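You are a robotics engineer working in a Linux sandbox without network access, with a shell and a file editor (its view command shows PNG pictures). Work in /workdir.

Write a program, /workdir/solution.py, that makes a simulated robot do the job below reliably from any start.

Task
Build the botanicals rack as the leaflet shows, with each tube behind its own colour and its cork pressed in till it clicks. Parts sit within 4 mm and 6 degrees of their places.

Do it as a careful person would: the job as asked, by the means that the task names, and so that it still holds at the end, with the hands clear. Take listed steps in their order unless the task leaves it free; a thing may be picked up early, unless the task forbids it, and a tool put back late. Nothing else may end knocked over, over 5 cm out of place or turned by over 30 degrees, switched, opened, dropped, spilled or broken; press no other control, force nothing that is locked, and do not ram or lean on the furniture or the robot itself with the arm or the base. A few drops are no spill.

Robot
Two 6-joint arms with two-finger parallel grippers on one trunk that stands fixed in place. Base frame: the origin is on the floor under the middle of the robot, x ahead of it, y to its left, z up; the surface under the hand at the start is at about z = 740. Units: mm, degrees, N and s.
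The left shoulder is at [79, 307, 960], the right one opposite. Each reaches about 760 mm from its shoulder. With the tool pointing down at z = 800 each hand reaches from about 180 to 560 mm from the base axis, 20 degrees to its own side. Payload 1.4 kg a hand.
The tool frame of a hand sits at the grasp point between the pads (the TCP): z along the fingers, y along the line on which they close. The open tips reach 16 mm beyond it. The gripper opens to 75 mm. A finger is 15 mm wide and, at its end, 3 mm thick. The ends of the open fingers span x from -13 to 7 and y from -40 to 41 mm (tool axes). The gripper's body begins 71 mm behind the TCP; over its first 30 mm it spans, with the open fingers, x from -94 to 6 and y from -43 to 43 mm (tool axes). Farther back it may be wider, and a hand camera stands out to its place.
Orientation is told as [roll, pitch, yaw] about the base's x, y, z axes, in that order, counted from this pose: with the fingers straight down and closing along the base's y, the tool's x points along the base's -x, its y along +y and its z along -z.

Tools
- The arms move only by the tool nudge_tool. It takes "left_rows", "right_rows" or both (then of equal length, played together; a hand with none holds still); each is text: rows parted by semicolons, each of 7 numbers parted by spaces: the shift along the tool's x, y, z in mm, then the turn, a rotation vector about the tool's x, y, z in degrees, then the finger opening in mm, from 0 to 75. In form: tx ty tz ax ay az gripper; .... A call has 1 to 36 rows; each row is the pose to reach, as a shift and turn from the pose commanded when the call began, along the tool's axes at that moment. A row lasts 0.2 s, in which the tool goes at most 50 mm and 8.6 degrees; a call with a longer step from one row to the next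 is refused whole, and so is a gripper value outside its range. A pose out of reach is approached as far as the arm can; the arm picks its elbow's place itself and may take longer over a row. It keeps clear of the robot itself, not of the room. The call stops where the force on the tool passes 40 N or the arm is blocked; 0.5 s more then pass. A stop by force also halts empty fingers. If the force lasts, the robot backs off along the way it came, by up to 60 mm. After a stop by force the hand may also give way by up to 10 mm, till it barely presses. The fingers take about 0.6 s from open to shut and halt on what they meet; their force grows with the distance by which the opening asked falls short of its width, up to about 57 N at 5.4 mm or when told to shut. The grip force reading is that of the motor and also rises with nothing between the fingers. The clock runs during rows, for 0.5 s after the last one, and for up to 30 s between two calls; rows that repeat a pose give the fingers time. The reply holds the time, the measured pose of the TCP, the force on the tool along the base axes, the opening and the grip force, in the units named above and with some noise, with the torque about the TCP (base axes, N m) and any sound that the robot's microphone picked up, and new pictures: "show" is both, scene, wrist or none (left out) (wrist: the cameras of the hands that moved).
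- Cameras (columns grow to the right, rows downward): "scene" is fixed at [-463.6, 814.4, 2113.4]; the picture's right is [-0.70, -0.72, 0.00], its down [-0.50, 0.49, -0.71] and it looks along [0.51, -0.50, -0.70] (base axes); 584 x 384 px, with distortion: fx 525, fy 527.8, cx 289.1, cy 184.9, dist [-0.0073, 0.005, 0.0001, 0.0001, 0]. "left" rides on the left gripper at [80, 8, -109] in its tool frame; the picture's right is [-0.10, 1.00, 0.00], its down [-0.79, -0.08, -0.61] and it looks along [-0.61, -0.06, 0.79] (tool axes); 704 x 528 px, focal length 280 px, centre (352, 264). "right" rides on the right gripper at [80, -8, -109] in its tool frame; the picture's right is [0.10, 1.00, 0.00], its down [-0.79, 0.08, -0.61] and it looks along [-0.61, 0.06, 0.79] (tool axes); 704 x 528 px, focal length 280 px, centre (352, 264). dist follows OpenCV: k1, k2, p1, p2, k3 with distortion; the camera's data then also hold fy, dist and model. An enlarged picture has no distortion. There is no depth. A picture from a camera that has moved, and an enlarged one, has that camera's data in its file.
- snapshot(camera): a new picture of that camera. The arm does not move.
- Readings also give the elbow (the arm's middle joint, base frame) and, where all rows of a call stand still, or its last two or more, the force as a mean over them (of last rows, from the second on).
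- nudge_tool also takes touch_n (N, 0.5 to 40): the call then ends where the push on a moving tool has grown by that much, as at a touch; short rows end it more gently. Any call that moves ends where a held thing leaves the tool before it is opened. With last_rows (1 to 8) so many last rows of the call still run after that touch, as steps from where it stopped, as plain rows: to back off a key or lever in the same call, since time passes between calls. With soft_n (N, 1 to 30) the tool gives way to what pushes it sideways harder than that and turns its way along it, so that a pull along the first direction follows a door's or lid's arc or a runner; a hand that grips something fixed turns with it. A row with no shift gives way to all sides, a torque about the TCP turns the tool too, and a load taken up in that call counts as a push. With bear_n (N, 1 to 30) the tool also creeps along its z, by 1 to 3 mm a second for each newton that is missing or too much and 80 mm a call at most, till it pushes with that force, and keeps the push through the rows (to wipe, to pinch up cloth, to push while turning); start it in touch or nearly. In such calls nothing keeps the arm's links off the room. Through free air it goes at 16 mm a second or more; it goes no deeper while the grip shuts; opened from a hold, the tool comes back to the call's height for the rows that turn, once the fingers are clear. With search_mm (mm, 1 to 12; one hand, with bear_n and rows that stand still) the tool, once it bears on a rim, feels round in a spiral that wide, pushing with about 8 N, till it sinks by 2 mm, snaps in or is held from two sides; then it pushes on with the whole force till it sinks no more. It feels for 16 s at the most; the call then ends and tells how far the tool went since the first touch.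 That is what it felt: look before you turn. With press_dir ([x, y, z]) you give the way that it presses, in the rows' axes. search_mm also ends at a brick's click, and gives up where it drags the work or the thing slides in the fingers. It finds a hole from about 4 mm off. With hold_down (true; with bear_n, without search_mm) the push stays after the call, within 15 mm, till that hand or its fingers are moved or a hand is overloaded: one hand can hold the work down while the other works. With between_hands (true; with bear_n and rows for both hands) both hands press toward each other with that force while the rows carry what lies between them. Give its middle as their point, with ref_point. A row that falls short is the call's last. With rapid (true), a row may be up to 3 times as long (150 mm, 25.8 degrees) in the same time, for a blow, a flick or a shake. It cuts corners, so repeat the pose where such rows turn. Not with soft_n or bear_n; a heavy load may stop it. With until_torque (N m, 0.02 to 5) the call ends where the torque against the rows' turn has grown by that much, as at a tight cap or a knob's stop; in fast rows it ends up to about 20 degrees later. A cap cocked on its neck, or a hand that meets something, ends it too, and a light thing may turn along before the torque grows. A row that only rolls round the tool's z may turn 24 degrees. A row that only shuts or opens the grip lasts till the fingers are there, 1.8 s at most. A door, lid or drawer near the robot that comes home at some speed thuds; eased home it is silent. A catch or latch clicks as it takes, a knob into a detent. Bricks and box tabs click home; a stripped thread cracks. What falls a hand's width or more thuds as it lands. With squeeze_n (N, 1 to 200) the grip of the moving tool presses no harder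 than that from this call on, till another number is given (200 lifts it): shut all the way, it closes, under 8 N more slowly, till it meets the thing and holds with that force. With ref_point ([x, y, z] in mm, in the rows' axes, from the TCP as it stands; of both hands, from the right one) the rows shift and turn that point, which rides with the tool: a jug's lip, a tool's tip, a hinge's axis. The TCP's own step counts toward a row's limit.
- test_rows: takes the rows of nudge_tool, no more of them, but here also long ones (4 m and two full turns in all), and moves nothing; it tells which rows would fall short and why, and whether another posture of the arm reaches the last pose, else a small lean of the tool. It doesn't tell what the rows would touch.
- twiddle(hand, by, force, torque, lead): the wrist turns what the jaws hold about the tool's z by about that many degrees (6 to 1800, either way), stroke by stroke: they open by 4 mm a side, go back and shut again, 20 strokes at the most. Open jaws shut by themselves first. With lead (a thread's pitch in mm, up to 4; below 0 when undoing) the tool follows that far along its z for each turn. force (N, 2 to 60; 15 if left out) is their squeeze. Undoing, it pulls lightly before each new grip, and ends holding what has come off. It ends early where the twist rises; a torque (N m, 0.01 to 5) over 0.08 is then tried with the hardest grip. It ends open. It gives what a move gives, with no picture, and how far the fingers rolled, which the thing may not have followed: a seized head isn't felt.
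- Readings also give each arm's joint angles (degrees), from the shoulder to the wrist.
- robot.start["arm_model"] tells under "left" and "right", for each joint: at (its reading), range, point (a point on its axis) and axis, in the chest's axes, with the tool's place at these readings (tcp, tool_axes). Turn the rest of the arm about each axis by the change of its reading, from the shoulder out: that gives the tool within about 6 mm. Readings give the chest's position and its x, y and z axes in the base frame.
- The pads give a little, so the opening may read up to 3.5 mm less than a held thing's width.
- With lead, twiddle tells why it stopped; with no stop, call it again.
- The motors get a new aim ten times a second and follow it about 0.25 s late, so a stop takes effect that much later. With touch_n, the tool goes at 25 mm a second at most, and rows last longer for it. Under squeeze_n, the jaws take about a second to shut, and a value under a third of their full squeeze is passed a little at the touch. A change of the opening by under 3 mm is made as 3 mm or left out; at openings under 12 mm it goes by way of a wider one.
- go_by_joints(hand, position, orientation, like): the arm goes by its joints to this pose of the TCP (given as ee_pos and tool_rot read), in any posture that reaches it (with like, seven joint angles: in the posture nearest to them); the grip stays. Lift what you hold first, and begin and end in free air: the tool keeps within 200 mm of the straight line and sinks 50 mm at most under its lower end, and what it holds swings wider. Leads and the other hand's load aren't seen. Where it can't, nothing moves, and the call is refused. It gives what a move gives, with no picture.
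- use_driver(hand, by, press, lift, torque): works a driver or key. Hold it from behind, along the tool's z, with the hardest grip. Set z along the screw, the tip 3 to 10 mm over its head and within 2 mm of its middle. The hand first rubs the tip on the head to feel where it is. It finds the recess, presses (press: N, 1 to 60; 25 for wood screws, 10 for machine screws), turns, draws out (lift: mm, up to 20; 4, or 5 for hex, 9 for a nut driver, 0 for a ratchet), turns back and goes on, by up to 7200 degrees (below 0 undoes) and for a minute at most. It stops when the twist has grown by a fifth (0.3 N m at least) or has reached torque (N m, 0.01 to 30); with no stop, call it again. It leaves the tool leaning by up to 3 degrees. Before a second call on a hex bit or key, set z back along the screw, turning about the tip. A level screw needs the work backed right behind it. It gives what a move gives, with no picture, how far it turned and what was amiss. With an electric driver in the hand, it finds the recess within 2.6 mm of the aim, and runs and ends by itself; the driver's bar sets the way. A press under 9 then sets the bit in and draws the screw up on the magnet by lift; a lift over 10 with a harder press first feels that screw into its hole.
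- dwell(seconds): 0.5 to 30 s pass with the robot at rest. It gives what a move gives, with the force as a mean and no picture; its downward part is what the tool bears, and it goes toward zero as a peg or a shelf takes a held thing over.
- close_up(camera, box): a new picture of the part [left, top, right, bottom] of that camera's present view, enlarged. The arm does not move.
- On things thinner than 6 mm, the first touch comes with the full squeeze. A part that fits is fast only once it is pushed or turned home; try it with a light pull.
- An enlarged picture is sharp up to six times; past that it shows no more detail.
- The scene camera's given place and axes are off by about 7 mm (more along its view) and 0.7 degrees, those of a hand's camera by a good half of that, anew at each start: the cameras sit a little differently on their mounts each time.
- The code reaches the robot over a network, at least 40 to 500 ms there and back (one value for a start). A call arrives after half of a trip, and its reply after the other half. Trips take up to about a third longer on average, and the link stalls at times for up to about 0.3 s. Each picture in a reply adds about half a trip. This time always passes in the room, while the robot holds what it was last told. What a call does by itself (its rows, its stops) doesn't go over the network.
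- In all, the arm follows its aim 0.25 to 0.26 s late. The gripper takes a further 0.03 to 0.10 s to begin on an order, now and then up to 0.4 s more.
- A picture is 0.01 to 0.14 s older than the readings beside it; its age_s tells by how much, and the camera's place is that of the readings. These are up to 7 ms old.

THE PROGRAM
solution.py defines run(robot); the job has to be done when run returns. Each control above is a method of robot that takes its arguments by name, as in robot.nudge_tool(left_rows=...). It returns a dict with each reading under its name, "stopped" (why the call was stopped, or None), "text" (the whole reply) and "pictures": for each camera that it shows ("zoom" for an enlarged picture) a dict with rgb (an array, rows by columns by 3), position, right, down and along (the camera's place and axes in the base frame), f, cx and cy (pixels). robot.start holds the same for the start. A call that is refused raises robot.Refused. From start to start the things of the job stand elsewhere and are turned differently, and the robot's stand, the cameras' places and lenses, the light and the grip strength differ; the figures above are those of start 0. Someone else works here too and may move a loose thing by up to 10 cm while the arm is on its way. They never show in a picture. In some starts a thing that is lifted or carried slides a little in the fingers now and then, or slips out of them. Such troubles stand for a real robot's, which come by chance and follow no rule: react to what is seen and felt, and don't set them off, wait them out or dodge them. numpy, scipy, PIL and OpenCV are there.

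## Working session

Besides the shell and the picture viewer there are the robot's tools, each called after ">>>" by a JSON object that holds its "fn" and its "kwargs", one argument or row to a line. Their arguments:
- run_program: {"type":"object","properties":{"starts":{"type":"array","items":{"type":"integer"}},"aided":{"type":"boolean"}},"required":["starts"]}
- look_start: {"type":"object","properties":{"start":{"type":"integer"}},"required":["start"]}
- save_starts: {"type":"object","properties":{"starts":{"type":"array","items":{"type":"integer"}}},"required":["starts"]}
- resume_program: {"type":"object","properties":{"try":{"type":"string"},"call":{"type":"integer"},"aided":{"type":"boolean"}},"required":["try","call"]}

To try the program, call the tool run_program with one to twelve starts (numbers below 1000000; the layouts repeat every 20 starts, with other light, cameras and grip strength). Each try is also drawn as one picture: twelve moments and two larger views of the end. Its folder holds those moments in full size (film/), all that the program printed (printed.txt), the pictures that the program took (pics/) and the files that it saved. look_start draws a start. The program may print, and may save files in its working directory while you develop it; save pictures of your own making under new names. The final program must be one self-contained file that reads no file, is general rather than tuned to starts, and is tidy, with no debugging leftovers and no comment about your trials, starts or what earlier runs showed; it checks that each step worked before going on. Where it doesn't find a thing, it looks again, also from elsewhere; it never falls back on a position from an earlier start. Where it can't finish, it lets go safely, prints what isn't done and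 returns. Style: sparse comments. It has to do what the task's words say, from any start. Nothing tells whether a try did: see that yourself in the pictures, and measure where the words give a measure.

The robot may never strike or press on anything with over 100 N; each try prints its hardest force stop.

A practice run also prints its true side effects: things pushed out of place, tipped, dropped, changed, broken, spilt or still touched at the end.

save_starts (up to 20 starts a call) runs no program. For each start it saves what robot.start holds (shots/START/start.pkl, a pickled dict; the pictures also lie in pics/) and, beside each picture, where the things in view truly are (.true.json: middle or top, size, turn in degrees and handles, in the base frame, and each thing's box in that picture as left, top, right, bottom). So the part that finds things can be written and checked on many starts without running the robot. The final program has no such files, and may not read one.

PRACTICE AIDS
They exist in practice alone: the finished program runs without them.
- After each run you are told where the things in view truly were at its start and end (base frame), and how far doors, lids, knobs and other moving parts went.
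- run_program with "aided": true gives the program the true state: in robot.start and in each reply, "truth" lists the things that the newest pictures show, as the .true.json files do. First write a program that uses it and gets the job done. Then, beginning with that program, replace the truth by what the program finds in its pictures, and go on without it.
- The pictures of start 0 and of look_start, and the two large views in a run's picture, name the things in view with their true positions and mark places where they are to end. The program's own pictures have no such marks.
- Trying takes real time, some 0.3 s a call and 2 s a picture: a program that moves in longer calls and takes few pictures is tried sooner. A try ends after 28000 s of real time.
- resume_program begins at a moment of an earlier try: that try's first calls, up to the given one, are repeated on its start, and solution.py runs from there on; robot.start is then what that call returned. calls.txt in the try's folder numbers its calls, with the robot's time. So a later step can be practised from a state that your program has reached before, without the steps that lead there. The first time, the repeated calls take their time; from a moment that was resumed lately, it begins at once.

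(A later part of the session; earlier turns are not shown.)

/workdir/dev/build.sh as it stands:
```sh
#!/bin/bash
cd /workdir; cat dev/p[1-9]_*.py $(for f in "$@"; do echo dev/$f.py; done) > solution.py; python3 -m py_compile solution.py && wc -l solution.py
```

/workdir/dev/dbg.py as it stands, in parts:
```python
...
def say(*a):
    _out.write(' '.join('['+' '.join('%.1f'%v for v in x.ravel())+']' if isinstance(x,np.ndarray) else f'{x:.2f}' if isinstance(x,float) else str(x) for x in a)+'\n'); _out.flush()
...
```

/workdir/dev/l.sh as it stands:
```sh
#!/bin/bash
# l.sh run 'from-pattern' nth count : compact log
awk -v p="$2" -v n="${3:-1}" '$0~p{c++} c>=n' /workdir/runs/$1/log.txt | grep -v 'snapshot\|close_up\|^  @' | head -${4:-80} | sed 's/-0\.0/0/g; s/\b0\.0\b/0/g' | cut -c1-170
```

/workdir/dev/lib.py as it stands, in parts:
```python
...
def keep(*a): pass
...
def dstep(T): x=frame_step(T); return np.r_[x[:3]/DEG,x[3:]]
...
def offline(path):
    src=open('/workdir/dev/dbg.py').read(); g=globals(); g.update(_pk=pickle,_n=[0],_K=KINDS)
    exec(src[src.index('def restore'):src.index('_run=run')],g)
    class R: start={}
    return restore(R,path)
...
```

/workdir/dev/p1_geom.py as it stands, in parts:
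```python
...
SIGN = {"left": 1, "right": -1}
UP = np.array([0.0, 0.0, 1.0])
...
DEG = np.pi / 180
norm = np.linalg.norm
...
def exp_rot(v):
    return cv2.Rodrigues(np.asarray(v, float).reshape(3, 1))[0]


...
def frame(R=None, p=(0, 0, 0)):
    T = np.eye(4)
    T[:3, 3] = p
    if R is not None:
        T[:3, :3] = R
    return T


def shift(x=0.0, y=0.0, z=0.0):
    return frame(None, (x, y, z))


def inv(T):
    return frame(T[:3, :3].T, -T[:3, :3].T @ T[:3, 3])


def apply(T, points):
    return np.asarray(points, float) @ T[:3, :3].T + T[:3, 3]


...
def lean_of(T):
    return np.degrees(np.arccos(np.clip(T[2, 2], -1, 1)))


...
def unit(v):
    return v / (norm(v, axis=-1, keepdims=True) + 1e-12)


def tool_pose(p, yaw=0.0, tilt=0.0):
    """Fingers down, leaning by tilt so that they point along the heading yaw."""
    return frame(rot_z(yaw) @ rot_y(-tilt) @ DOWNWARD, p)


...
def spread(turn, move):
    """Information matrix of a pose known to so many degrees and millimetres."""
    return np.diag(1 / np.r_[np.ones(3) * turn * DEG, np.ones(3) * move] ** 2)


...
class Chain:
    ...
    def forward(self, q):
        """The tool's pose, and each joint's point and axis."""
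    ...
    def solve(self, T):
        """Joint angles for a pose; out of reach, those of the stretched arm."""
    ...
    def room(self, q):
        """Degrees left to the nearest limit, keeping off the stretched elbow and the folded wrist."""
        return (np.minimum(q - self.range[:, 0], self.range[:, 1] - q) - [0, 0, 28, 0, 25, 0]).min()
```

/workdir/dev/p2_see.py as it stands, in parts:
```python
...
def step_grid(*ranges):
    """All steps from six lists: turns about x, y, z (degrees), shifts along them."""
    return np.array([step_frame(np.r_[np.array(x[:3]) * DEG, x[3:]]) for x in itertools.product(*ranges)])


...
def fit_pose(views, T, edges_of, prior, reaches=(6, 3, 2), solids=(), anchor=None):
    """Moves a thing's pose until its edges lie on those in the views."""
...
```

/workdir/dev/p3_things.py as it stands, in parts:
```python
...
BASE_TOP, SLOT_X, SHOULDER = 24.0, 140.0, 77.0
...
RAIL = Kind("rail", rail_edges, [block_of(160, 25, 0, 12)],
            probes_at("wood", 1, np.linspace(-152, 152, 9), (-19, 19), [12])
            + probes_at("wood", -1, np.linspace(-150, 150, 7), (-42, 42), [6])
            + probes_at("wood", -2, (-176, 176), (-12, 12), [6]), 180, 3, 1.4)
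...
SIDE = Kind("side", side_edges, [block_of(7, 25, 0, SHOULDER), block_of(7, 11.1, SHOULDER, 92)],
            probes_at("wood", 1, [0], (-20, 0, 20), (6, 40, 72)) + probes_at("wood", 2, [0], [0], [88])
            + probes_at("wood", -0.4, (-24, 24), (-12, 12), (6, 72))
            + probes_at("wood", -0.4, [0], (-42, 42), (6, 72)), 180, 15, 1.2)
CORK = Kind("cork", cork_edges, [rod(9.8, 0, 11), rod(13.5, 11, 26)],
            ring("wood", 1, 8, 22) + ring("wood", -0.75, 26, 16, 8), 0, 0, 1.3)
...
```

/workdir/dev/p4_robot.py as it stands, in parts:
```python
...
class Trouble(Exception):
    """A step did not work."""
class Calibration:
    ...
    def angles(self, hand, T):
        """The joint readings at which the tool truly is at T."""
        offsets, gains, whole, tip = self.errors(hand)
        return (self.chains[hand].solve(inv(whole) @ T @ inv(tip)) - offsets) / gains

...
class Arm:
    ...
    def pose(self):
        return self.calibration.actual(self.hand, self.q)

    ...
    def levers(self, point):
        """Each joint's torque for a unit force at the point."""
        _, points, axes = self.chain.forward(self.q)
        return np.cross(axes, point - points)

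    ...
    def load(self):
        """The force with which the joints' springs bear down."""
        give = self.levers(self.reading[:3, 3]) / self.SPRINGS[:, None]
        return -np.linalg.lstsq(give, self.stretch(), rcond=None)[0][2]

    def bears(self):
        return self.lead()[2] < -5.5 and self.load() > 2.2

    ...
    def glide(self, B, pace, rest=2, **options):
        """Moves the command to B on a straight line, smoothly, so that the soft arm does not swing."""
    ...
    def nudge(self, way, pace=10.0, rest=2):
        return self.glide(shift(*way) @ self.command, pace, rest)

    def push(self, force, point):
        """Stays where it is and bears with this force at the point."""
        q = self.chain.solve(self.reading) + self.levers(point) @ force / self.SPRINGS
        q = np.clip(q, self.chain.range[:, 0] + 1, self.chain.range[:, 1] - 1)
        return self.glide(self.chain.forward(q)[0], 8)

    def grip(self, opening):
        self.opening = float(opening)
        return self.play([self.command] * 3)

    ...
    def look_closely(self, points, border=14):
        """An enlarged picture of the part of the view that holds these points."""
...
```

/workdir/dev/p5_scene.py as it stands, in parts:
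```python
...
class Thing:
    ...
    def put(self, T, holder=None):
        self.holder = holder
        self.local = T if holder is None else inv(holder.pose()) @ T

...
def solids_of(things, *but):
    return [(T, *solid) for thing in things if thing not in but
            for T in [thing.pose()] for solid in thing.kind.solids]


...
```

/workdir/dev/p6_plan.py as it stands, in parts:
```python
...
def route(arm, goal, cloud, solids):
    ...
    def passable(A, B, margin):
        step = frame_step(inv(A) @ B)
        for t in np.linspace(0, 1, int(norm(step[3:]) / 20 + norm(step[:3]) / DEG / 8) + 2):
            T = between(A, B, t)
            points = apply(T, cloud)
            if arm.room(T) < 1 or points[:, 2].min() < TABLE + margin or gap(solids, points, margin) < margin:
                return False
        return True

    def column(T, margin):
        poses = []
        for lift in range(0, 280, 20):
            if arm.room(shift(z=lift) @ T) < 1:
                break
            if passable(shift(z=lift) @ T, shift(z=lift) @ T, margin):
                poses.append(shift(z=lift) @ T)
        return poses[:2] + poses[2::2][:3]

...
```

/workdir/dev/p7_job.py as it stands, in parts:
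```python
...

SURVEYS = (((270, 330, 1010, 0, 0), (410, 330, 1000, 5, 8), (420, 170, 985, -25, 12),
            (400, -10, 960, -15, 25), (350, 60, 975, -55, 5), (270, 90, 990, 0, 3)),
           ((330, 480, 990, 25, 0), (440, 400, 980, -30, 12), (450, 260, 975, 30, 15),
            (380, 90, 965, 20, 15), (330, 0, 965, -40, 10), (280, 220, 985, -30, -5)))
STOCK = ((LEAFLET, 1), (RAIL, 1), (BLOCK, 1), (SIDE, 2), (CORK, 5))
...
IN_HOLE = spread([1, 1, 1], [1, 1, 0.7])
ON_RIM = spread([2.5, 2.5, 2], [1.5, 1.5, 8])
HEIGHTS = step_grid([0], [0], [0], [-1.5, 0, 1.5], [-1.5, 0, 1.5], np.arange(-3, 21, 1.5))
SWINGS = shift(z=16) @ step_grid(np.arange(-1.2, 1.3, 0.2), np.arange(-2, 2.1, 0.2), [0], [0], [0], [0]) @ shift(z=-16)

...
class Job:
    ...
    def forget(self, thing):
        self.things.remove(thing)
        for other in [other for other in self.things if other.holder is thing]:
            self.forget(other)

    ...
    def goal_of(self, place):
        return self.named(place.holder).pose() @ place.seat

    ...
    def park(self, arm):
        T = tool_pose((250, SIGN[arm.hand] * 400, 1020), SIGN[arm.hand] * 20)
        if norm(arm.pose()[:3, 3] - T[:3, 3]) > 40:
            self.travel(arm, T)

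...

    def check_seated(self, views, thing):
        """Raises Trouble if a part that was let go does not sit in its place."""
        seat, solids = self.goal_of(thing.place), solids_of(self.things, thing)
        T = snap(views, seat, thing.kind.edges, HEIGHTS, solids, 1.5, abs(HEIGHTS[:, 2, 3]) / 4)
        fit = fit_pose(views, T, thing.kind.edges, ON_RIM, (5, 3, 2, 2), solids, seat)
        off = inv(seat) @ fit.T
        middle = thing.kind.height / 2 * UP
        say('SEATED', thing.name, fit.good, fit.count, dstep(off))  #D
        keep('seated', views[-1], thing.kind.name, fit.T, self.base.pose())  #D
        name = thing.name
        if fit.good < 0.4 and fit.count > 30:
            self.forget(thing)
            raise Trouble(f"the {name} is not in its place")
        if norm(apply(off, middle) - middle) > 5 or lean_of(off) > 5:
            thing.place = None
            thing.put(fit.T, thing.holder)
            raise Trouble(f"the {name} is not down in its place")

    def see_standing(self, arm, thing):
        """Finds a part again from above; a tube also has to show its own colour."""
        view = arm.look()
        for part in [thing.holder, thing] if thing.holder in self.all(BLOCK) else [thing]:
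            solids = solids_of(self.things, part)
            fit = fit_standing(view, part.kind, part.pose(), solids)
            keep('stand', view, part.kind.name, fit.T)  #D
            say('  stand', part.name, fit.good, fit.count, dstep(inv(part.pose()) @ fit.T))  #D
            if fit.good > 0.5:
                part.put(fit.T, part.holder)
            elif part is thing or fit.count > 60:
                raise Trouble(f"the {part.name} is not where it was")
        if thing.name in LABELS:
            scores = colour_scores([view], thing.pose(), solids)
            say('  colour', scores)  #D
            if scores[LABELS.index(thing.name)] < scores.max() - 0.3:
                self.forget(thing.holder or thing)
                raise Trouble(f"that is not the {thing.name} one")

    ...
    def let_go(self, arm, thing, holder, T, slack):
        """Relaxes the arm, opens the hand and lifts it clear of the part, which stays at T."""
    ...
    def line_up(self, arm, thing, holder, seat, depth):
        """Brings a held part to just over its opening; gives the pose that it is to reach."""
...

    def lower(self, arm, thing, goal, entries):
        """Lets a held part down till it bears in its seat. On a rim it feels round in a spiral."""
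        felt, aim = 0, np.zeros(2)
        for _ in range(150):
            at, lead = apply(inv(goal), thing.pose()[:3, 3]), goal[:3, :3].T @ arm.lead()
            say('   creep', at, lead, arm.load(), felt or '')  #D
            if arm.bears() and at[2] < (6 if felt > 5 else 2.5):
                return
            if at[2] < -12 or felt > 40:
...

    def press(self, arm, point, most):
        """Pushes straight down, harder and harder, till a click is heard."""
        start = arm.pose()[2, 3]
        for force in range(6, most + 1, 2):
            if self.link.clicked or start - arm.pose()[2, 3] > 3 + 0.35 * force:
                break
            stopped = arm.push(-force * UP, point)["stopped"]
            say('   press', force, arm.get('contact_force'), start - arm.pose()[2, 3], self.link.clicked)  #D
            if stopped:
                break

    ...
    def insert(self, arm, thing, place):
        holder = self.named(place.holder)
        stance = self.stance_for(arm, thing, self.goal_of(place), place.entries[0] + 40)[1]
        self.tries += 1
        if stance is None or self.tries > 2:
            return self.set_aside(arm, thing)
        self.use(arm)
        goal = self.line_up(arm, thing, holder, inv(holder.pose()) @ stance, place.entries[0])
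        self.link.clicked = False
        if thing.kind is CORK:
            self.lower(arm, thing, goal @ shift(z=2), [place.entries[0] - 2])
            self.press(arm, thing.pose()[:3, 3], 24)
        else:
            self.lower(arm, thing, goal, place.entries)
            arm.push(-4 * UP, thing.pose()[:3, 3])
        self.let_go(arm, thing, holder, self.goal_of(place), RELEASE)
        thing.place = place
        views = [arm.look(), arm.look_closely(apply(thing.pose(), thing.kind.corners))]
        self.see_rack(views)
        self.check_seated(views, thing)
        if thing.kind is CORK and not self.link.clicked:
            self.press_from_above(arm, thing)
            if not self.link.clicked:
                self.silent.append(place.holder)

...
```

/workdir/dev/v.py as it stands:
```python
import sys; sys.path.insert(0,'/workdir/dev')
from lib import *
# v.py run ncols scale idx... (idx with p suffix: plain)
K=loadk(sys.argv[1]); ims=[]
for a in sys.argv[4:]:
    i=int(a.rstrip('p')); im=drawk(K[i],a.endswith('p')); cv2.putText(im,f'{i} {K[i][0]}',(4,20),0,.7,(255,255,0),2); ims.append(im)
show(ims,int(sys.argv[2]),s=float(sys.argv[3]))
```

View /tmp/m.png

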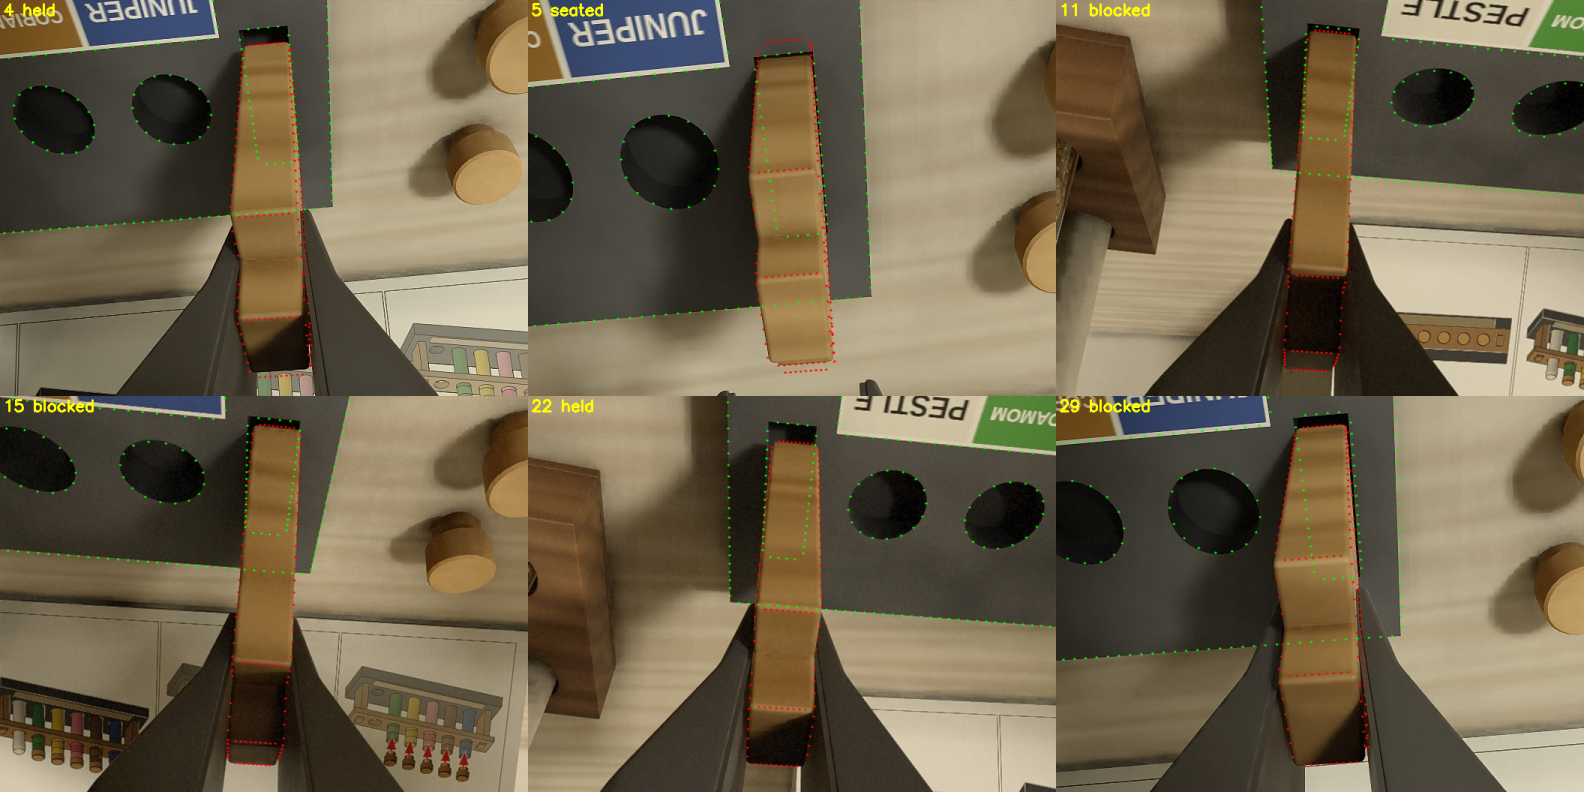

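```bash
cd /workdir; grep -ln 'search_mm' dev/*.py /tmp/*.py runs/*/log.txt runs/*/calls.txt 2>/dev/null | head; grep -h 'search_mm' runs/*/log.txt | cut -c1-420 | head -20; ls runs; grep -c CAUGHT runs/*/log.txt | grep -v ':0'
```

```text
dev/old_p7.py
runs/011_start1/log.txt
 #97 l 4 [0.0 0.0 0.0 0.0 0.0 0.0 0.0] {'bear_n': 8, 'search_mm': 4, 'press_dir': [np.float64(0.191475457182528), np.float64(0.048861537518317594), np.float64(0.9802804187823408)]} -> [417.4 83.7 823.6] F [0.0 -0.8 0.2] w 13.00 stopped in row 4 (left hand): it sank and bears again, or is held from two sides; the commanded pose is now the measured one the left tool went since the first touch: [-1.6, 1.1, -13.6] | stop
 #167 r 4 [0.0 0.0 0.0 0.0 0.0 0.0 0.0] {'bear_n': 8, 'search_mm': 4, 'press_dir': [np.float64(0.2913192227942068), np.float64(-0.012099084875502783), np.float64(0.956549383239444)]} -> [403.0 -61.3 952.7] F [2.3 0.3 9.5] w 23.40  the right tool went since the first touch: [-0.2, 0.0, -0.5]
 #169 r 4 [0.0 0.0 0.0 0.0 0.0 0.0 0.0] {'bear_n': 8, 'search_mm': 4, 'press_dir': [np.float64(0.15399161469140127), np.float64(-0.012892071743013024), np.float64(0.9879880450141658)]} -> [412.3 -58.6 919.7] F [2.2 -0.1 8.2] w 23.40  the right tool went since the first touch: [0.7, -0.8, -4.0]
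 #171 r 4 [0.0 0.0 0.0 0.0 0.0 0.0 0.0] {'bear_n': 8, 'search_mm': 4, 'press_dir': [np.float64(0.07636957167233716), np.float64(-0.01655486196182789), np.float64(0.9969421372717743)]} -> [412.1 -61.9 914.1] F [2.8 2.5 8.5] w 23.40  the right tool went since the first touch: [0.7, -1.2, -3.3]
 #173 r 4 [0.0 0.0 0.0 0.0 0.0 0.0 0.0] {'bear_n': 8, 'search_mm': 4, 'press_dir': [np.float64(0.038499056819746615), np.float64(-0.012868382271422084), np.float64(0.9991757740066122)]} -> [406.7 -63.1 904.4] F [2.5 0.8 7.1] w 23.40  the right tool went since the first touch: [0.4, -1.6, -3.1]
 #237 r 4 [0.0 0.0 0.0 0.0 0.0 0.0 0.0] {'bear_n': 8, 'search_mm': 4, 'press_dir': [np.float64(-0.25589121023791306), np.float64(0.10897032925877485), np.float64(0.9605441977671814)]} -> [404.4 -104.1 880.4] F [1.2 1.8 12.1] w 24.10  the right tool went since the first touch: [0.8, 0.3, 0.0] | stops so far: 1, the hardest at 62 N
 #296 r 4 [0.0 0.0 0.0 0.0 0.0 0.0 0.0] {'bear_n': 8, 'search_mm': 4, 'press_dir': [np.float64(-0.23065348764289378), np.float64(-0.16928402671374632), np.float64(0.9581972067052477)]} -> [427.5 32.1 954.1] F [-3.2 -3.1 9.8] w 23.40  the right tool went since the first touch: [-0.4, 2.7, 0.2] | stops so far: 2, the hardest at 90 N
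 #298 r 4 [0.0 0.0 0.0 0.0 0.0 0.0 0.0] {'bear_n': 8, 'search_mm': 4, 'press_dir': [np.float64(-0.2786051943154879), np.float64(-0.20943019592846265), np.float64(0.9372929844684563)]} -> [490.1 78.1 926.2] F [3.9 2.7 3.3] w 23.80 stopped in row 4 (right hand): it sank and bears again, or is held from two sides; the commanded pose is now the measured one the right tool went since the first touch: [8.6, 6.7, -5.3] | st
002_start5
003_start5
004_start1
005_start1
006_start0
006_start18
006_start2
006_start3
006_start6
006_start7
007_start0
007_start3
008_start0
008_start2
008_start3
008_start6
009_start20
009_start21
009_start22
009_start23
009_start24
009_start25
009_start26
009_start27
009_start28
009_start29
010_start1
011_start1
012_start1
012_start4
013_start1
013_start3
014_start3
015_start1
015_start3
016_start1
016_start3
016_start4
017_start1
017_start3
018_start1
019_start1
019_start3
020_start3
021_start3
022_start3
023_start0
023_start1
runs/013_start3/log.txt:1
runs/014_start3/log.txt:1
runs/015_start1/log.txt:1
runs/015_start3/log.txt:3
```

```bash
cd /workdir; cat > /tmp/t62.py <<'E'
import sys; sys.path.insert(0,'/workdir/dev')
from lib import *
job=offline('/workdir/runs/023_start0/ck27.pkl')
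for a in job.arms:
    print(a.hand,a.q,a.room(a.pose()))
    for P in [(250,400,1020,20,0),(250,400,1020,20,12),(280,430,1010,25,10),(270,450,1010,30,10)]+[p for s in SURVEYS for p in s]:
        x,y,z,yaw,tilt=P; T=tool_pose((x,SIGN[a.hand]*y,z),SIGN[a.hand]*yaw,tilt); print(P,round(a.room(T),1),a.calibration.angles(a.hand,T).round())
E
python3 /tmp/t62.py
```

```text
left [-25.17  -0.34  95.4   85.71  90.46  -4.26] 2.290818685027503
(250, 400, 1020, 20, 0) 2.6 [-26.  -2.  97.  85.  90.  -5.]
(250, 400, 1020, 20, 12) 12.1 [-26. -12. 105.  76.  89.  -6.]
(280, 430, 1010, 25, 10) 13.9 [-29.  -2.  99.  74.  89.  -4.]
(270, 450, 1010, 30, 10) 14.0 [-34.  -1.  98.  74.  89.  -4.]
(270, 330, 1010, 0, 0) 4.9 [ -6.  -2. 100.  83.  90.  -6.]
(410, 330, 1000, 5, 8) 10.6 [-5. 21. 74. 77. 90.  1.]
(420, 170, 985, -25, 12) 16.8 [20. 24. 73. 71. 88. -4.]
(400, -10, 960, -15, 25) 30.8 [ 44.  31.  70.  57. 100.  28.]
(350, 60, 975, -55, 5) 9.6 [ 41.  29.  68.  78.  87. -14.]
(270, 90, 990, 0, 3) 10.3 [40. 11. 89. 78. 90. 41.]
(330, 480, 990, 25, 0) 5.3 [-32.  22.  76.  83.  90.  -6.]
(440, 400, 980, -30, 12) 13.3 [-13.  27.  70.  75.  81. -42.]
(450, 260, 975, 30, 15) 19.4 [ 6. 24. 76. 69. 98. 36.]
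(380, 90, 965, 20, 15) 18.9 [ 33.  22.  80.  69. 101.  53.]
(330, 0, 965, -40, 10) 15.9 [48. 31. 67. 72. 90.  8.]
(280, 220, 985, -30, -5) 6.5 [22.  6. 98. 81. 90. -7.]
right [40.45 10.53 90.61 76.25 92.12 40.46] 11.751702872766316
(250, 400, 1020, 20, 0) -1.2 [-25.   1.  95.  89.  90.  -7.]
(250, 400, 1020, 20, 12) 8.8 [-26.  -9. 103.  79.  88.  -8.]
(280, 430, 1010, 25, 10) 10.2 [-29.   1.  96.  78.  89.  -6.]
(270, 450, 1010, 30, 10) 10.2 [-34.   1.  96.  78.  89.  -5.]
(270, 330, 1010, 0, 0) 1.1 [-7.  1. 98. 87. 89. -8.]
(410, 330, 1000, 5, 8) 5.4 [-5. 25. 70. 83. 89. -2.]
(420, 170, 985, -25, 12) 11.5 [19. 27. 69. 77. 87. -8.]
(400, -10, 960, -15, 25) 25.8 [ 42.  33.  66.  62. 100.  24.]
(350, 60, 975, -55, 5) 4.2 [ 39.  32.  64.  84.  87. -17.]
(270, 90, 990, 0, 3) 6.0 [38. 13. 87. 82. 90. 37.]
(330, 480, 990, 25, 0) 0.3 [-32.  25.  72.  88.  90.  -8.]
(440, 400, 980, -30, 12) 7.8 [-14.  31.  65.  80.  81. -45.]
(450, 260, 975, 30, 15) 14.2 [ 5. 28. 71. 74. 98. 33.]
(380, 90, 965, 20, 15) 14.2 [ 31.  25.  76.  74. 100.  49.]
(330, 0, 965, -40, 10) 10.7 [46. 33. 64. 77. 89.  4.]
(280, 220, 985, -30, -5) 2.3 [ 20.   9.  95.  86.  89. -11.]
```

```bash
cd /workdir; python3 - <<'E'
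p='dev/p6_plan.py'; s=open(p).read()
s=s.replace("""    start = arm.pose()

    def passable""","""    start = arm.pose()
    least = min(1, arm.room(start) - 0.5)

    def passable""")
s=s.replace("if arm.room(T) < 1 or points","if arm.room(T) < least or points")
s=s.replace("if arm.room(shift(z=lift) @ T) < 1:","if arm.room(shift(z=lift) @ T) < least:")
open(p,'w').write(s)

p='dev/p4_robot.py'; s=open(p).read()
old=s[s.index("    def push(self"):s.index("    def grip(self")]
s=s.replace(old,'''    def push(self, force, point, T=None):
        """Bears with this force at the point, from where it is or from the pose T near by."""
        q = self.chain.solve(self.reading) + self.levers(point) @ force / self.SPRINGS
        if T is not None:
            q += self.calibration.angles(self.hand, T) - self.q
        q = np.clip(q, self.chain.range[:, 0] + 1, self.chain.range[:, 1] - 1)
        return self.glide(self.chain.forward(q)[0], 8)

''')
open(p,'w').write(s)

p='dev/p7_job.py'; s=open(p).read()
s=s.replace("((270, 330, 1010, 0, 0),","((265, 330, 1000, 0, 4),").replace("((330, 480, 990, 25, 0),","((325, 480, 985, 25, 5),").replace("(280, 220, 985, -30, -5)))","(265, 220, 975, -30, 0)))")
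s=s.replace("tool_pose((250, SIGN[arm.hand] * 400, 1020), SIGN[arm.hand] * 20)","tool_pose((280, SIGN[arm.hand] * 430, 1010), SIGN[arm.hand] * 25, 12)")
s=s.replace("HEIGHTS = step_grid([0], [0], [0], [-1.5, 0, 1.5], [-1.5, 0, 1.5], np.arange(-3, 21, 1.5))\n","""CORNER_FIRST = shift(y=3) @ frame(exp_rot([6 * DEG, 0, 0]))
ALONG_SLOT = [(0, -4), (0, 0), (1.6, 0), (-1.6, 0), (3.2, 0), (-3.2, 0)]
SPIRAL = [0.3 * a * np.array([np.cos(a), np.sin(a)]) for a in 3.9 * np.sqrt(np.arange(18))]
""")
s=s.replace("ON_RIM = spread([2.5, 2.5, 2], [1.5, 1.5, 8])","ON_RIM = spread([2.5, 2.5, 2], [1.5, 1.5, 1])")
old=s[s.index("    def check_seated"):s.index("    def see_standing")]
s=s.replace(old,'''    def check_seated(self, views, thing):
        """Raises Trouble if a part that was let go is gone, leans or rests on a rim."""
        seat, solids = self.goal_of(thing.place), solids_of(self.things, thing)
        fits = [fit_pose(views, seat @ shift(z=z), thing.kind.edges, ON_RIM, (5, 3, 2, 2), solids)
                for z in [0] + thing.place.entries]
        fit = max(fits, key=lambda fit: fit.good + 0.1 * (fit is fits[0]))
        say('SEATED', thing.name, *[f.good for f in fits], fit.count, dstep(inv(seat) @ fit.T))  #D
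        keep('seated', views[-1], thing.kind.name, fit.T, self.base.pose())  #D
        if fit.good < 0.4 and fit.count > 30:
            self.forget(thing)
            raise Trouble(f"the {thing.name} is not in its place")
        if fit is not fits[0] or lean_of(inv(seat) @ fit.T) > 5:
            thing.place = None
            thing.put(fit.T, thing.holder)
            raise Trouble(f"the {thing.name} is not down in its place")

''')
old=s[s.index("    def lower"):s.index("    def press(self")]
s=s.replace(old,'''    def feel(self, arm, thing, goal, foot, aims):
        """Slides the foot of a part that rests on a rim to each aim in turn; True once it sinks."""
        turn, force = thing.pose()[:3, :3], 1.5

        def at():
            return apply(inv(goal) @ thing.pose(), foot) - foot

        rim = at()[2]
        for aim in aims:
            for _ in range(6):
                before, point = at(), apply(thing.pose(), foot)
                way = aim - before[:2]
                if norm(way) < 0.6:
                    break
                stay = frame(turn, point - turn @ foot) @ inv(thing.local)
                if arm.push(goal[:3, :3] @ np.r_[force * unit(way), -2.5], point, stay)["stopped"]:
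                    return False
                say('   feel', np.array(aim, float), force, at())  #D
                if at()[2] < rim - 2.2:
                    return True
                gone = (at() - before)[:2] @ unit(way)
                force = np.clip(force + 0.5 * (min(norm(way), 1.2) - gone), 0.7, 4.5)
        return False

    def lower(self, arm, thing, goal, entries, aims):
        """Lets a held part down till it bears in its seat; entries are the heights of the rims on its way."""
        feet = np.array([[-SLOT_X, 0, 0], [SLOT_X, 0, 0]] if thing.kind is RAIL else [[0, 0, 0]])
        aim = np.zeros(2)
        for _ in range(60):
            off = inv(goal) @ thing.pose()
            at, lead, heights = off[:3, 3], goal[:3, :3].T @ arm.lead(), apply(off, feet)[:, 2]
            say('   creep', at, lead, arm.load(), dstep(off)[:3])  #D
            if at[2] < -12:
                break
            if not arm.bears():
                most = 3.5 if at[2] < entries[0] - 2 else 6
                sideways = np.clip(lead[:2] + 0.7 * (aim - at[:2]), -most, most)
                stride = 3.0 if any(-7 < at[2] - level < 11 for level in entries + [0]) else 8.0
                if arm.nudge(goal[:3, :3] @ np.r_[sideways - lead[:2], -stride], rest=1)["stopped"]:
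                    break
            elif heights.max() < entries[-1] / 2:
                return
            else:
                keep('blocked', arm.look_closely(apply(thing.pose(), thing.kind.corners)), thing.kind.name, thing.pose(), self.base.pose(), arm.hold)  #D
                if not self.feel(arm, thing, goal, feet[heights.argmax()], aims):
                    break
                aim = apply(inv(goal), thing.pose()[:3, 3])[:2]
                say('CAUGHT', thing.name, aim)  #D
                arm.push(-UP, thing.pose()[:3, 3])
        arm.push(np.zeros(3), thing.pose()[:3, 3])
        arm.nudge((entries[0] - at[2] + 15) * UP)
        raise Trouble(f"the {thing.name} does not go in")

''')
old=s[s.index("        goal = self.line_up(arm"):s.index("        self.let_go(arm, thing, holder, self.goal_of")]
s=s.replace(old,'''        seat, entries = inv(holder.pose()) @ stance, place.entries
        if thing.kind is SIDE:
            goal = self.line_up(arm, thing, holder, seat @ shift(z=3) @ CORNER_FIRST, entries[0])
            self.lower(arm, thing, goal, [entries[0], entries[0] - 4], ALONG_SLOT)
            goal = holder.pose() @ seat
            arm.push(-UP, thing.pose()[:3, 3], frame(goal[:3, :3], thing.pose()[:3, 3]) @ inv(thing.local))
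        else:
            goal = self.line_up(arm, thing, holder, seat, entries[0])
        self.link.clicked = False
        if thing.kind is CORK:
            self.lower(arm, thing, goal @ shift(z=2), [entries[0] - 2], SPIRAL)
            self.press(arm, thing.pose()[:3, 3], 24)
        else:
            self.lower(arm, thing, goal, entries, SPIRAL)
            arm.push(-4 * UP, thing.pose()[:3, 3])
''')
open(p,'w').write(s)
E
dev/build.sh dbg
```

```text
1866 solution.py
```

>>> {"fn": "run_program", "kwargs": {
  "starts": [1,0],
  "aided": true
}}

```text
start 1: the program ran to its end; ended at 1598 s after 927 calls; force stops 0; side effects: none; picture: runs/024_start1/film.png
truly, at the start (base frame, mm): slate rack base middle [406.0, -49.0, 752.0], turned -96.0 degrees; rack side middle [323.0, 171.0, 786.0], turned -79.0 degrees; rack side middle [325.0, 299.0, 786.0], turned -63.0 degrees; holed rail middle [278.0, -20.0, 746.0], turned -92.0 degrees; juniper tube middle [459.0, -361.0, 807.0], turned -102.0 degrees; coriander tube middle [412.0, -295.0, 807.0], turned -102.0 degrees; pink pepper tube middle [448.0, -415.0, 807.0], turned -102.0 degrees; lemon peel tube middle [389.0, -402.0, 807.0], turned -102.0 degrees; cardamom tube middle [401.0, -348.0, 807.0], turned -102.0 degrees; pestle middle [471.0, -307.0, 813.0], turned -102.0 degrees; cork middle [421.0, 175.0, 753.0], turned -99.0 degrees; cork middle [344.0, 225.0, 753.0], turned -81.0 degrees; cork middle [487.0, 331.0, 753.0], turned 104.0 degrees; cork middle [470.0, 166.0, 753.0], turned -98.0 degrees; cork middle [559.0, 265.0, 753.0], turned -75.0 degrees; leaflet middle [633.0, 15.0, 873.0], turned -94.0 degrees
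truly, at the end (base frame, mm): slate rack base middle [406.0, -49.0, 752.0], turned -96.0 degrees; rack side middle [420.0, 90.0, 796.0], turned -96.0 degrees; rack side middle [390.0, -188.0, 796.0], turned -96.0 degrees; holed rail middle [405.0, -49.0, 832.0], turned -96.0 degrees; juniper tube middle [416.0, 56.0, 812.0], turned 152.0 degrees; coriander tube middle [413.0, 13.0, 812.0], turned -46.0 degrees; pink pepper tube middle [408.0, -29.0, 813.0], turned -38.0 degrees; lemon peel tube middle [404.0, -70.0, 812.0], turned -65.0 degrees; cardamom tube middle [399.0, -112.0, 812.0], turned -74.0 degrees; pestle middle [394.0, -154.0, 818.0], turned -37.0 degrees; cork middle [399.0, -112.0, 876.0], turned -134.0 degrees; cork middle [413.0, 13.0, 876.0], turned -98.0 degrees; cork middle [408.0, -29.0, 876.0], turned 57.0 degrees; cork middle [404.0, -70.0, 876.0], turned -125.0 degrees; cork middle [416.0, 56.0, 876.0], turned 168.0 degrees; filling block middle [429.0, -354.0, 758.0], turned -102.0 degrees
Trouble: the blue does not go in
Trouble: no clear way for the hand

start 0: the program ran to its end; ended at 941 s after 542 calls; force stops 0; side effects: none; picture: runs/024_start0/film.png
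truly, at the start (base frame, mm): slate rack base middle [469.0, -28.0, 752.0], turned -102.0 degrees; rack side middle [399.0, 212.0, 786.0], turned -101.0 degrees; rack side middle [338.0, 322.0, 786.0], turned -100.0 degrees; holed rail middle [324.0, -119.0, 746.0], turned 94.0 degrees; juniper tube middle [536.0, -380.0, 807.0], turned -111.0 degrees; coriander tube middle [499.0, -307.0, 807.0], turned -111.0 degrees; pink pepper tube middle [516.0, -431.0, 807.0], turned -111.0 degrees; lemon peel tube middle [460.0, -410.0, 807.0], turned -111.0 degrees; cardamom tube middle [479.0, -359.0, 807.0], turned -111.0 degrees; pestle middle [555.0, -328.0, 813.0], turned -111.0 degrees; cork middle [337.0, 188.0, 753.0], turned -62.0 degrees; cork middle [569.0, 173.0, 753.0], turned 175.0 degrees; cork middle [431.0, 274.0, 753.0], turned -100.0 degrees; cork middle [485.0, 176.0, 753.0], turned -85.0 degrees; cork middle [508.0, 226.0, 753.0], turned -76.0 degrees; curing dish middle [372.0, -785.0, 758.0], turned -90.0 degrees
truly, at the end (base frame, mm): slate rack base middle [469.0, -28.0, 752.0], turned -102.0 degrees; rack side middle [498.0, 109.0, 796.0], turned -102.0 degrees; rack side middle [439.0, -165.0, 796.0], turned 78.0 degrees; holed rail middle [468.0, -28.0, 832.0], turned 78.0 degrees; juniper tube middle [386.0, 56.0, 802.0], turned 50.0 degrees; coriander tube middle [499.0, -307.0, 807.0], turned -111.0 degrees; pink pepper tube middle [516.0, -431.0, 807.0], turned -111.0 degrees; lemon peel tube middle [460.0, -410.0, 807.0], turned -111.0 degrees; cardamom tube middle [479.0, -359.0, 807.0], turned -111.0 degrees; pestle middle [555.0, -328.0, 813.0], turned -111.0 degrees; cork middle [337.0, 188.0, 753.0], turned -62.0 degrees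; cork middle [569.0, 173.0, 753.0], turned 175.0 degrees; cork middle [431.0, 274.0, 753.0], turned -100.0 degrees; cork middle [485.0, 176.0, 753.0], turned -85.0 degrees; cork middle [508.0, 226.0, 753.0], turned -76.0 degrees; filling block middle [507.0, -369.0, 758.0], turned -111.0 degrees
Trouble: the rack is not where it was
Trouble: no clear way for the hand
Trouble: the blue does not go in
Trouble: the blue does not go in
Not done: the blue is not in its place on the base.
Not done: the brown is not in its place on the base.
Not done: the pink is not in its place on the base.
Not done: the yellow is not in its place on the base.
Not done: the green is not in its place on the base.
Not done: the cork is not in its place on the blue.
Not done: the cork is not in its place on the brown.
Not done: the cork is not in its place on the pink.
Not done: the cork is not in its place on the yellow.
Not done: the cork is not in its place on the green.
Not done: the white is not in its place on the base.
```

```bash
cd /workdir; for r in 024_start1 024_start0; do echo $r; grep 'TROUBLE\|CAUGHT\|OPEN\|SEATED\|PLAN\|RELAY\|blocked\|CK.*True' runs/$r/log.txt | cut -c1-90 | sed 's/-0\.0/0/g' | awk '/PLAN|RELAY/{printf "\n"} {printf "%s | ", $0} END{print ""}'; done
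```

```text
024_start1
CK 0 True | 
PLAN side left 10 23.92 |   @5 blocked | CAUGHT side [-0.6 -5.2] | OPEN side [-0.3 0.6] [-0.6 1.2 0.6] | SEATED side 0.85 0.69 234 [-0.6 0.1 -0.6 -0.7 -2.1 1.1] | 
RELAY side left 10 21.35 -inf [340.0 160.0] 140.00 | OPEN side [0.1 0] [-0.1 0.6 1.6] | 
PLAN side right 20 20.97 |   @16 blocked | CAUGHT side [-0.2 -2.5] | OPEN side [-0.5 -0.4] [-1.7 -0.6 -0.4] | SEATED side 0.77 0.59 174 [0.7 0.0 -0.1 0.4 -0.6 0.9] | 
PLAN rail right 0 23.27 | OPEN rail [0 0.2] [0.4 0.8 -1.0] | SEATED rail 0.89 0.55 417 [1.0 0.0 0.1 -0.1 0.1 -0.3] | 
PLAN blue right 25 22.03 |   @30 blocked | TROUBLE the blue does not go in | CK 324 True | TROUBLE no clear way for the hand | CK 339 True | OPEN blue [-0.3 0.3] [-0.2 0 0.6] | 
PLAN blue right 25 21.29 |   @38 blocked | CAUGHT blue [-2.1 -2.0] | OPEN blue [1.0 -0.9] [-1.4 -1.0 1.1] | SEATED blue 0.76 0.37 0.48 160 [-1.0 -0.3 0.0 -0.3 -0.5 1.4] | 
PLAN brown right 20 23.15 |   @46 blocked | CAUGHT brown [1.1 -3.5] | OPEN brown [3.0 -1.7] [1.4 -2.1 1.8] | SEATED brown 0.52 0.44 0.51 154 [-0.2 0.3 0.0 0.2 0.4 -0.2] | 
PLAN pink right 20 23.02 | OPEN pink [1.7 -0.9] [0 -0.2 1.2] | SEATED pink 0.68 0.40 0.48 154 [0.1 0.9 0 -0.1 0.2 -0.7] | 
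PLAN yellow right 15 23.62 |   @61 blocked | CAUGHT yellow [0.6 -3.0] | OPEN yellow [2.9 0.6] [0 -0.2 1.6] | SEATED yellow 0.79 0.41 0.55 160 [-1.0 -0.5 0.0 0.0 0 0.8] | 
PLAN green right 15 23.46 | OPEN green [2.0 0.5] [0.4 0.7 1.4] | SEATED green 0.77 0.40 0.56 160 [-0.5 0 0.0 -1.1 0.2 1.0] | 
PLAN cork left 25 17.85 | OPEN cork [0.8 -0.5] [-2.9 6.1 -1.4] | SEATED cork 0.78 0.15 90 [-0.7 1.1 0 0.7 0.1 -0.7] | 
PLAN cork left 20 18.58 | OPEN cork [0.9 0.3] [-4.6 5.9 -5.1] | SEATED cork 0.86 0.25 90 [-0.4 0.7 0.0 -0.2 -0.5 -0.4] | 
PLAN cork left 15 19.21 | OPEN cork [2.9 0.2] [-4.3 4.4 -2.5] | SEATED cork 0.72 0.26 90 [0.6 0.1 0.0 0.5 -0.9 -0.5] | 
PLAN cork left 10 19.81 | OPEN cork [-1.2 0.1] [-2.7 2.4 -2.2] | SEATED cork 0.79 0.32 90 [-0.1 -0.2 0.0 -0.4 -0.5 -0.6] | 
PLAN cork left 10 19.45 | OPEN cork [-3.9 0.4] [-1.1 1.1 -3.8] | SEATED cork 0.89 0.23 90 [-1.0 0.1 0.0 -0.1 1.1 -0.6] | 
PLAN white right 20 23.07 | OPEN white [1.3 -0.6] [0.7 -0.1 1.3] | SEATED white 0.91 0.39 0.60 82 [-0.3 -0.2 0.0 -0.2 -0.2 0.1] | 
024_start0
CK 0 True | 
PLAN side left 10 24.86 |   @5 blocked | CAUGHT side [1.3 -4.9] | OPEN side [0.2 0.6] [-1.2 -0.6 2.6] | SEATED side 0.87 0.57 194 [-0.5 0.1 -0.2 0.1 -1.7 0.5] | 
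RELAY side left 10 23.57 -inf [310.0 100.0] 0.00 | OPEN side [0.2 0.2] [0.6 -0.6 -1.0] | 
PLAN side right 10 24.08 |   @16 blocked | CAUGHT side [-0.3 -2.9] | OPEN side [0.4 -0.1] [-0.8 0.2 2.0] | SEATED side 0.83 0.53 192 [-0.5 0 0.3 -0.1 -1.8 1.2] | 
PLAN rail right 20 20.63 | OPEN rail [-0.8 0.0] [-0.3 -0.7 -1.3] | SEATED rail 0.96 0.23 469 [0.2 -0.1 0.1 0 0 -0.3] | 
PLAN blue right 45 17.48 | TROUBLE the rack is not where it was | CK 209 True | TROUBLE no clear way for the hand | CK 224 True | OPEN blue [0.5 -1.0] [-0.5 -1.4 -0.5] | 
PLAN blue right 45 17.20 |   @36 blocked | TROUBLE the blue does not go in | CK 385 True |   @40 blocked | TROUBLE the blue does not go in | OPEN blue [0.4 -0.3] [0.3 -0.1 -3.1] | 
```

```bash
cd /workdir; ls -l --time-style=full-iso runs/024_start*/log.txt runs/024_start*/ck0.pkl runs/023_start1/log.txt| cut -c30-; dev/l.sh 024_start1 'PLAN blue' 1 260 | grep -v '^ #\|settle' | cut -c1-100 | head -100
```

```text
80 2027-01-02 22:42:47.585238282 +0000 runs/023_start1/log.txt
13 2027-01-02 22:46:34.281519178 +0000 runs/024_start0/ck0.pkl
30 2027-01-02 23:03:56.078956549 +0000 runs/024_start0/log.txt
12 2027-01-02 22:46:34.594071621 +0000 runs/024_start1/ck0.pkl
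69 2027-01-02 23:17:17.398718853 +0000 runs/024_start1/log.txt
PLAN blue right 25 22.03
travel right [445.0 -358.0 935.0] [445.0 -358.0 915.0]
  stand block 1.00 26 [0.1 0.1 0 -0.7 1.8 -0.3]
  stand blue 0.84 89 [0.1 0.1 0 -0.1 -0.5 0.5]
  colour [0.2 -1.0 -1.0 -1.0 -1.0 -0.5]
  close blue 0.89 142 [-0.2 -0.1 0 -0.1 -0.1 0.7]
grasp miss [0.2 -0.1 0.4] 24.10
   TRUE juniper tube [456.0 -360.0 840.0] -102.00 [777.0, 903.0]
travel right [440.0 -359.0 1033.0] [400.0 52.0 989.0]
   TRUE juniper tube [455.0 -360.0 980.0] -102.00 [917.0, 1043.0]
   TRUE juniper tube [417.0 53.0 935.0] -47.00 [872.0, 998.0]
  rack 0.87 84 [0.3 0.2 -0.2 -2.8 0.5 -3.4]
  rack 0.85 266 [0.3 0.6 0.5 0.7 1.1 1.0]
  mounted rail 0.87 170 [0 -0.1 0.1 0 0.1 0.1]
  held 0.92 99 [0.4 0.3 -0.1 0.1 0.4 -0.2]
  at 36 [-1.8 -0.5 -0.6 2.3 -2.4 124.9]
   TRUE juniper tube [415.0 55.0 916.0] -46.00 [853.0, 978.0]
  rack 0.97 127 [0 0.1 -0.1 -0.3 0.4 0.4]
  rack 0.89 248 [0.1 0 0 0.1 0 0.2]
  mounted rail 0.88 169 [-0.1 -0.1 0.1 0 0.1 0.1]
  held 0.90 198 [0.4 0.3 -0.1 0.2 0.4 -0.2]
  at 20 [-0.4 0.1 -0.2 -0.8 -0.9 106.4]
   TRUE juniper tube [415.0 54.0 906.0] -46.00 [843.0, 968.0]
   TRUE juniper tube [416.0 55.0 911.0] -46.00 [849.0, 974.0]
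  rack 0.95 128 [0 -0.1 -0.1 0.3 0.3 -0.1]
  rack 0.88 249 [0.1 0 0 0.1 0 0.2]
  mounted rail 0.86 170 [-0.1 -0.1 0.1 0 0.1 0.1]
  held 0.64 297 [-1.0 -14.7 0.1 3.8 0.1 3.0]
  at 9 [15.0 1.4 0.3 -3.2 27.8 102.2]
   creep [-3.2 27.8 102.2] [0.6 0.7 1.1] -0.26 [15.0 1.4 0.3]
   TRUE juniper tube [412.0 50.0 901.0] -46.00 [838.0, 963.0]
   creep [-1.4 21.3 91.7] [0.8 -0.4 3.6] -0.98 [14.5 1.3 0.3]
   TRUE juniper tube [410.0 47.0 901.0] -46.00 [838.0, 963.0]
   creep [-1.2 17.7 91.2] [1.6 -1.6 1.3] -0.48 [14.9 1.3 0.3]
   creep [-0.7 17.0 91.8] [1.5 -3.7 -1.8] 0.14 [15.7 1.5 0.4]
   TRUE juniper tube [409.0 45.0 901.0] -46.00 [838.0, 964.0]
   creep [-0.6 16.9 92.1] [1.8 -4.7 -4.7] 0.84 [16.3 1.6 0.3]
   creep [-0.5 16.9 92.3] [1.9 -5.2 -7.7] 1.66 [16.7 1.7 0.4]
   creep [-0.7 17.0 92.1] [2.2 -5.7 -10.5] 2.44 [16.9 1.8 0.4]
   TRUE juniper tube [406.0 42.0 901.0] -46.00 [838.0, 964.0]
   feel [0 0] 1.50 [-0.8 12.2 91.5]
   feel [0 0] 0.70 [-0.7 12.4 92.1]
   TRUE juniper tube [405.0 40.0 901.0] -46.00 [838.0, 964.0]
   feel [0 0] 1.40 [-0.8 10.2 92.1]
   feel [0 0] 0.93 [-0.5 10.1 92.1]
   feel [0 0] 1.47 [-0.4 8.4 91.8]
   feel [0 0] 1.22 [-0.4 8.4 91.9]
   TRUE holed rail [404.0 -52.0 832.0] -96.00 [826.0, 838.0]
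   TRUE juniper tube [401.0 36.0 901.0] -46.00 [838.0, 964.0]
   feel [-0.8 -0.8] 1.79 [-0.4 4.7 91.6]
   feel [-0.8 -0.8] 0.70 [-0.2 5.4 92.4]
   TRUE juniper tube [399.0 34.0 901.0] -46.00 [838.0, 964.0]
   feel [-0.8 -0.8] 1.62 [-0.8 1.9 91.9]
   feel [-0.8 -0.8] 0.70 [-0.1 2.1 92.2]
   TRUE juniper tube [397.0 32.0 901.0] -46.00 [838.0, 964.0]
   feel [-0.8 -0.8] 1.43 [-1.3 -0.9 92.0]
   feel [1.2 -1.1] 0.70 [0.7 -1.0 92.3]
   feel [1.8 0.9] 0.70 [0.7 -0.7 92.4]
   feel [1.8 0.9] 1.17 [1.2 -0.4 92.6]
   feel [1.8 0.9] 1.49 [2.7 3.5 93.1]
   feel [1.8 0.9] 0.70 [0.7 -0.1 92.1]
   feel [1.8 0.9] 0.70 [2.2 0.6 92.6]
   feel [0.1 2.3] 0.70 [0.4 0.9 92.7]
   feel [0.1 2.3] 0.70 [0.7 1.0 92.7]
   feel [0.1 2.3] 1.26 [0 1.6 92.8]
   feel [0.1 2.3] 1.44 [1.7 2.9 93.0]
   feel [0.1 2.3] 1.02 [-1.6 2.8 92.8]
   feel [0.1 2.3] 0.70 [1.8 2.5 92.3]
   feel [-2.0 1.7] 0.70 [-0.5 2.4 92.7]
   feel [-2.0 1.7] 0.70 [-1.6 2.3 92.4]
   TRUE juniper tube [397.0 34.0 901.0] -46.00 [838.0, 964.0]
   feel [-2.0 1.7] 0.78 [-2.1 0.9 92.1]
   feel [-2.0 1.7] 0.70 [-1.0 2.0 92.7]
   feel [-2.0 1.7] 0.70 [-2.4 1.4 92.6]
   feel [-2.8 -0.4] 0.70 [-1.8 0.7 92.4]
   feel [-2.8 -0.4] 0.99 [-2.6 0.5 92.3]
   TRUE juniper tube [395.0 32.0 901.0] -46.00 [838.0, 964.0]
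   feel [-2.8 -0.4] 1.23 [-2.4 -2.9 92.0]
   feel [-2.8 -0.4] 0.70 [-1.9 -1.8 92.7]
   feel [-2.8 -0.4] 0.82 [-2.8 -1.7 92.7]
   feel [-2.8 -0.4] 1.13 [-1.7 -1.0 92.9]
   TRUE juniper tube [392.0 30.0 901.0] -46.00 [838.0, 964.0]
   feel [-1.9 -2.4] 1.44 [-2.5 -5.9 92.1]
   feel [-1.9 -2.4] 0.70 [-1.9 -5.0 92.8]
   feel [-1.9 -2.4] 0.77 [-2.2 -4.9 92.7]
   feel [-1.9 -2.4] 1.33 [-2.4 -3.0 93.1]
   feel [-1.9 -2.4] 0.97 [-0.5 -4.5 92.4]
   TRUE rack side [421.0 92.0 796.0] -96.00 [750.0, 843.0]
   TRUE rack side [390.0 -186.0 796.0] -96.00 [750.0, 843.0]
   TRUE holed rail [405.0 -46.0 833.0] -96.00 [826.0, 839.0]
   TRUE juniper tube [393.0 34.0 902.0] -46.00 [838.0, 965.0]
   feel [-1.9 -2.4] 1.36 [-5.3 -0.8 93.5]
   feel [0.1 -3.3] 0.70 [-0.7 -4.3 92.0]
   feel [0.1 -3.3] 0.70 [-0.5 -4.0 92.6]
   feel [0.1 -3.3] 1.12 [0 -3.7 92.6]
   TRUE juniper tube [394.0 29.0 901.0] -46.00 [838.0, 964.0]
   feel [2.3 -2.7] 1.30 [1.7 -4.1 92.5]
   feel [2.3 -2.7] 1.17 [1.3 -3.3 92.9]
   TRUE juniper tube [397.0 27.0 901.0] -46.00 [838.0, 964.0]
   feel [2.3 -2.7] 1.47 [6.6 -2.9 92.6]
```

```bash
cd /workdir; python3 dev/v.py 024_start1 2 0.8 28 29 30 38
```

```text
(no output)
```

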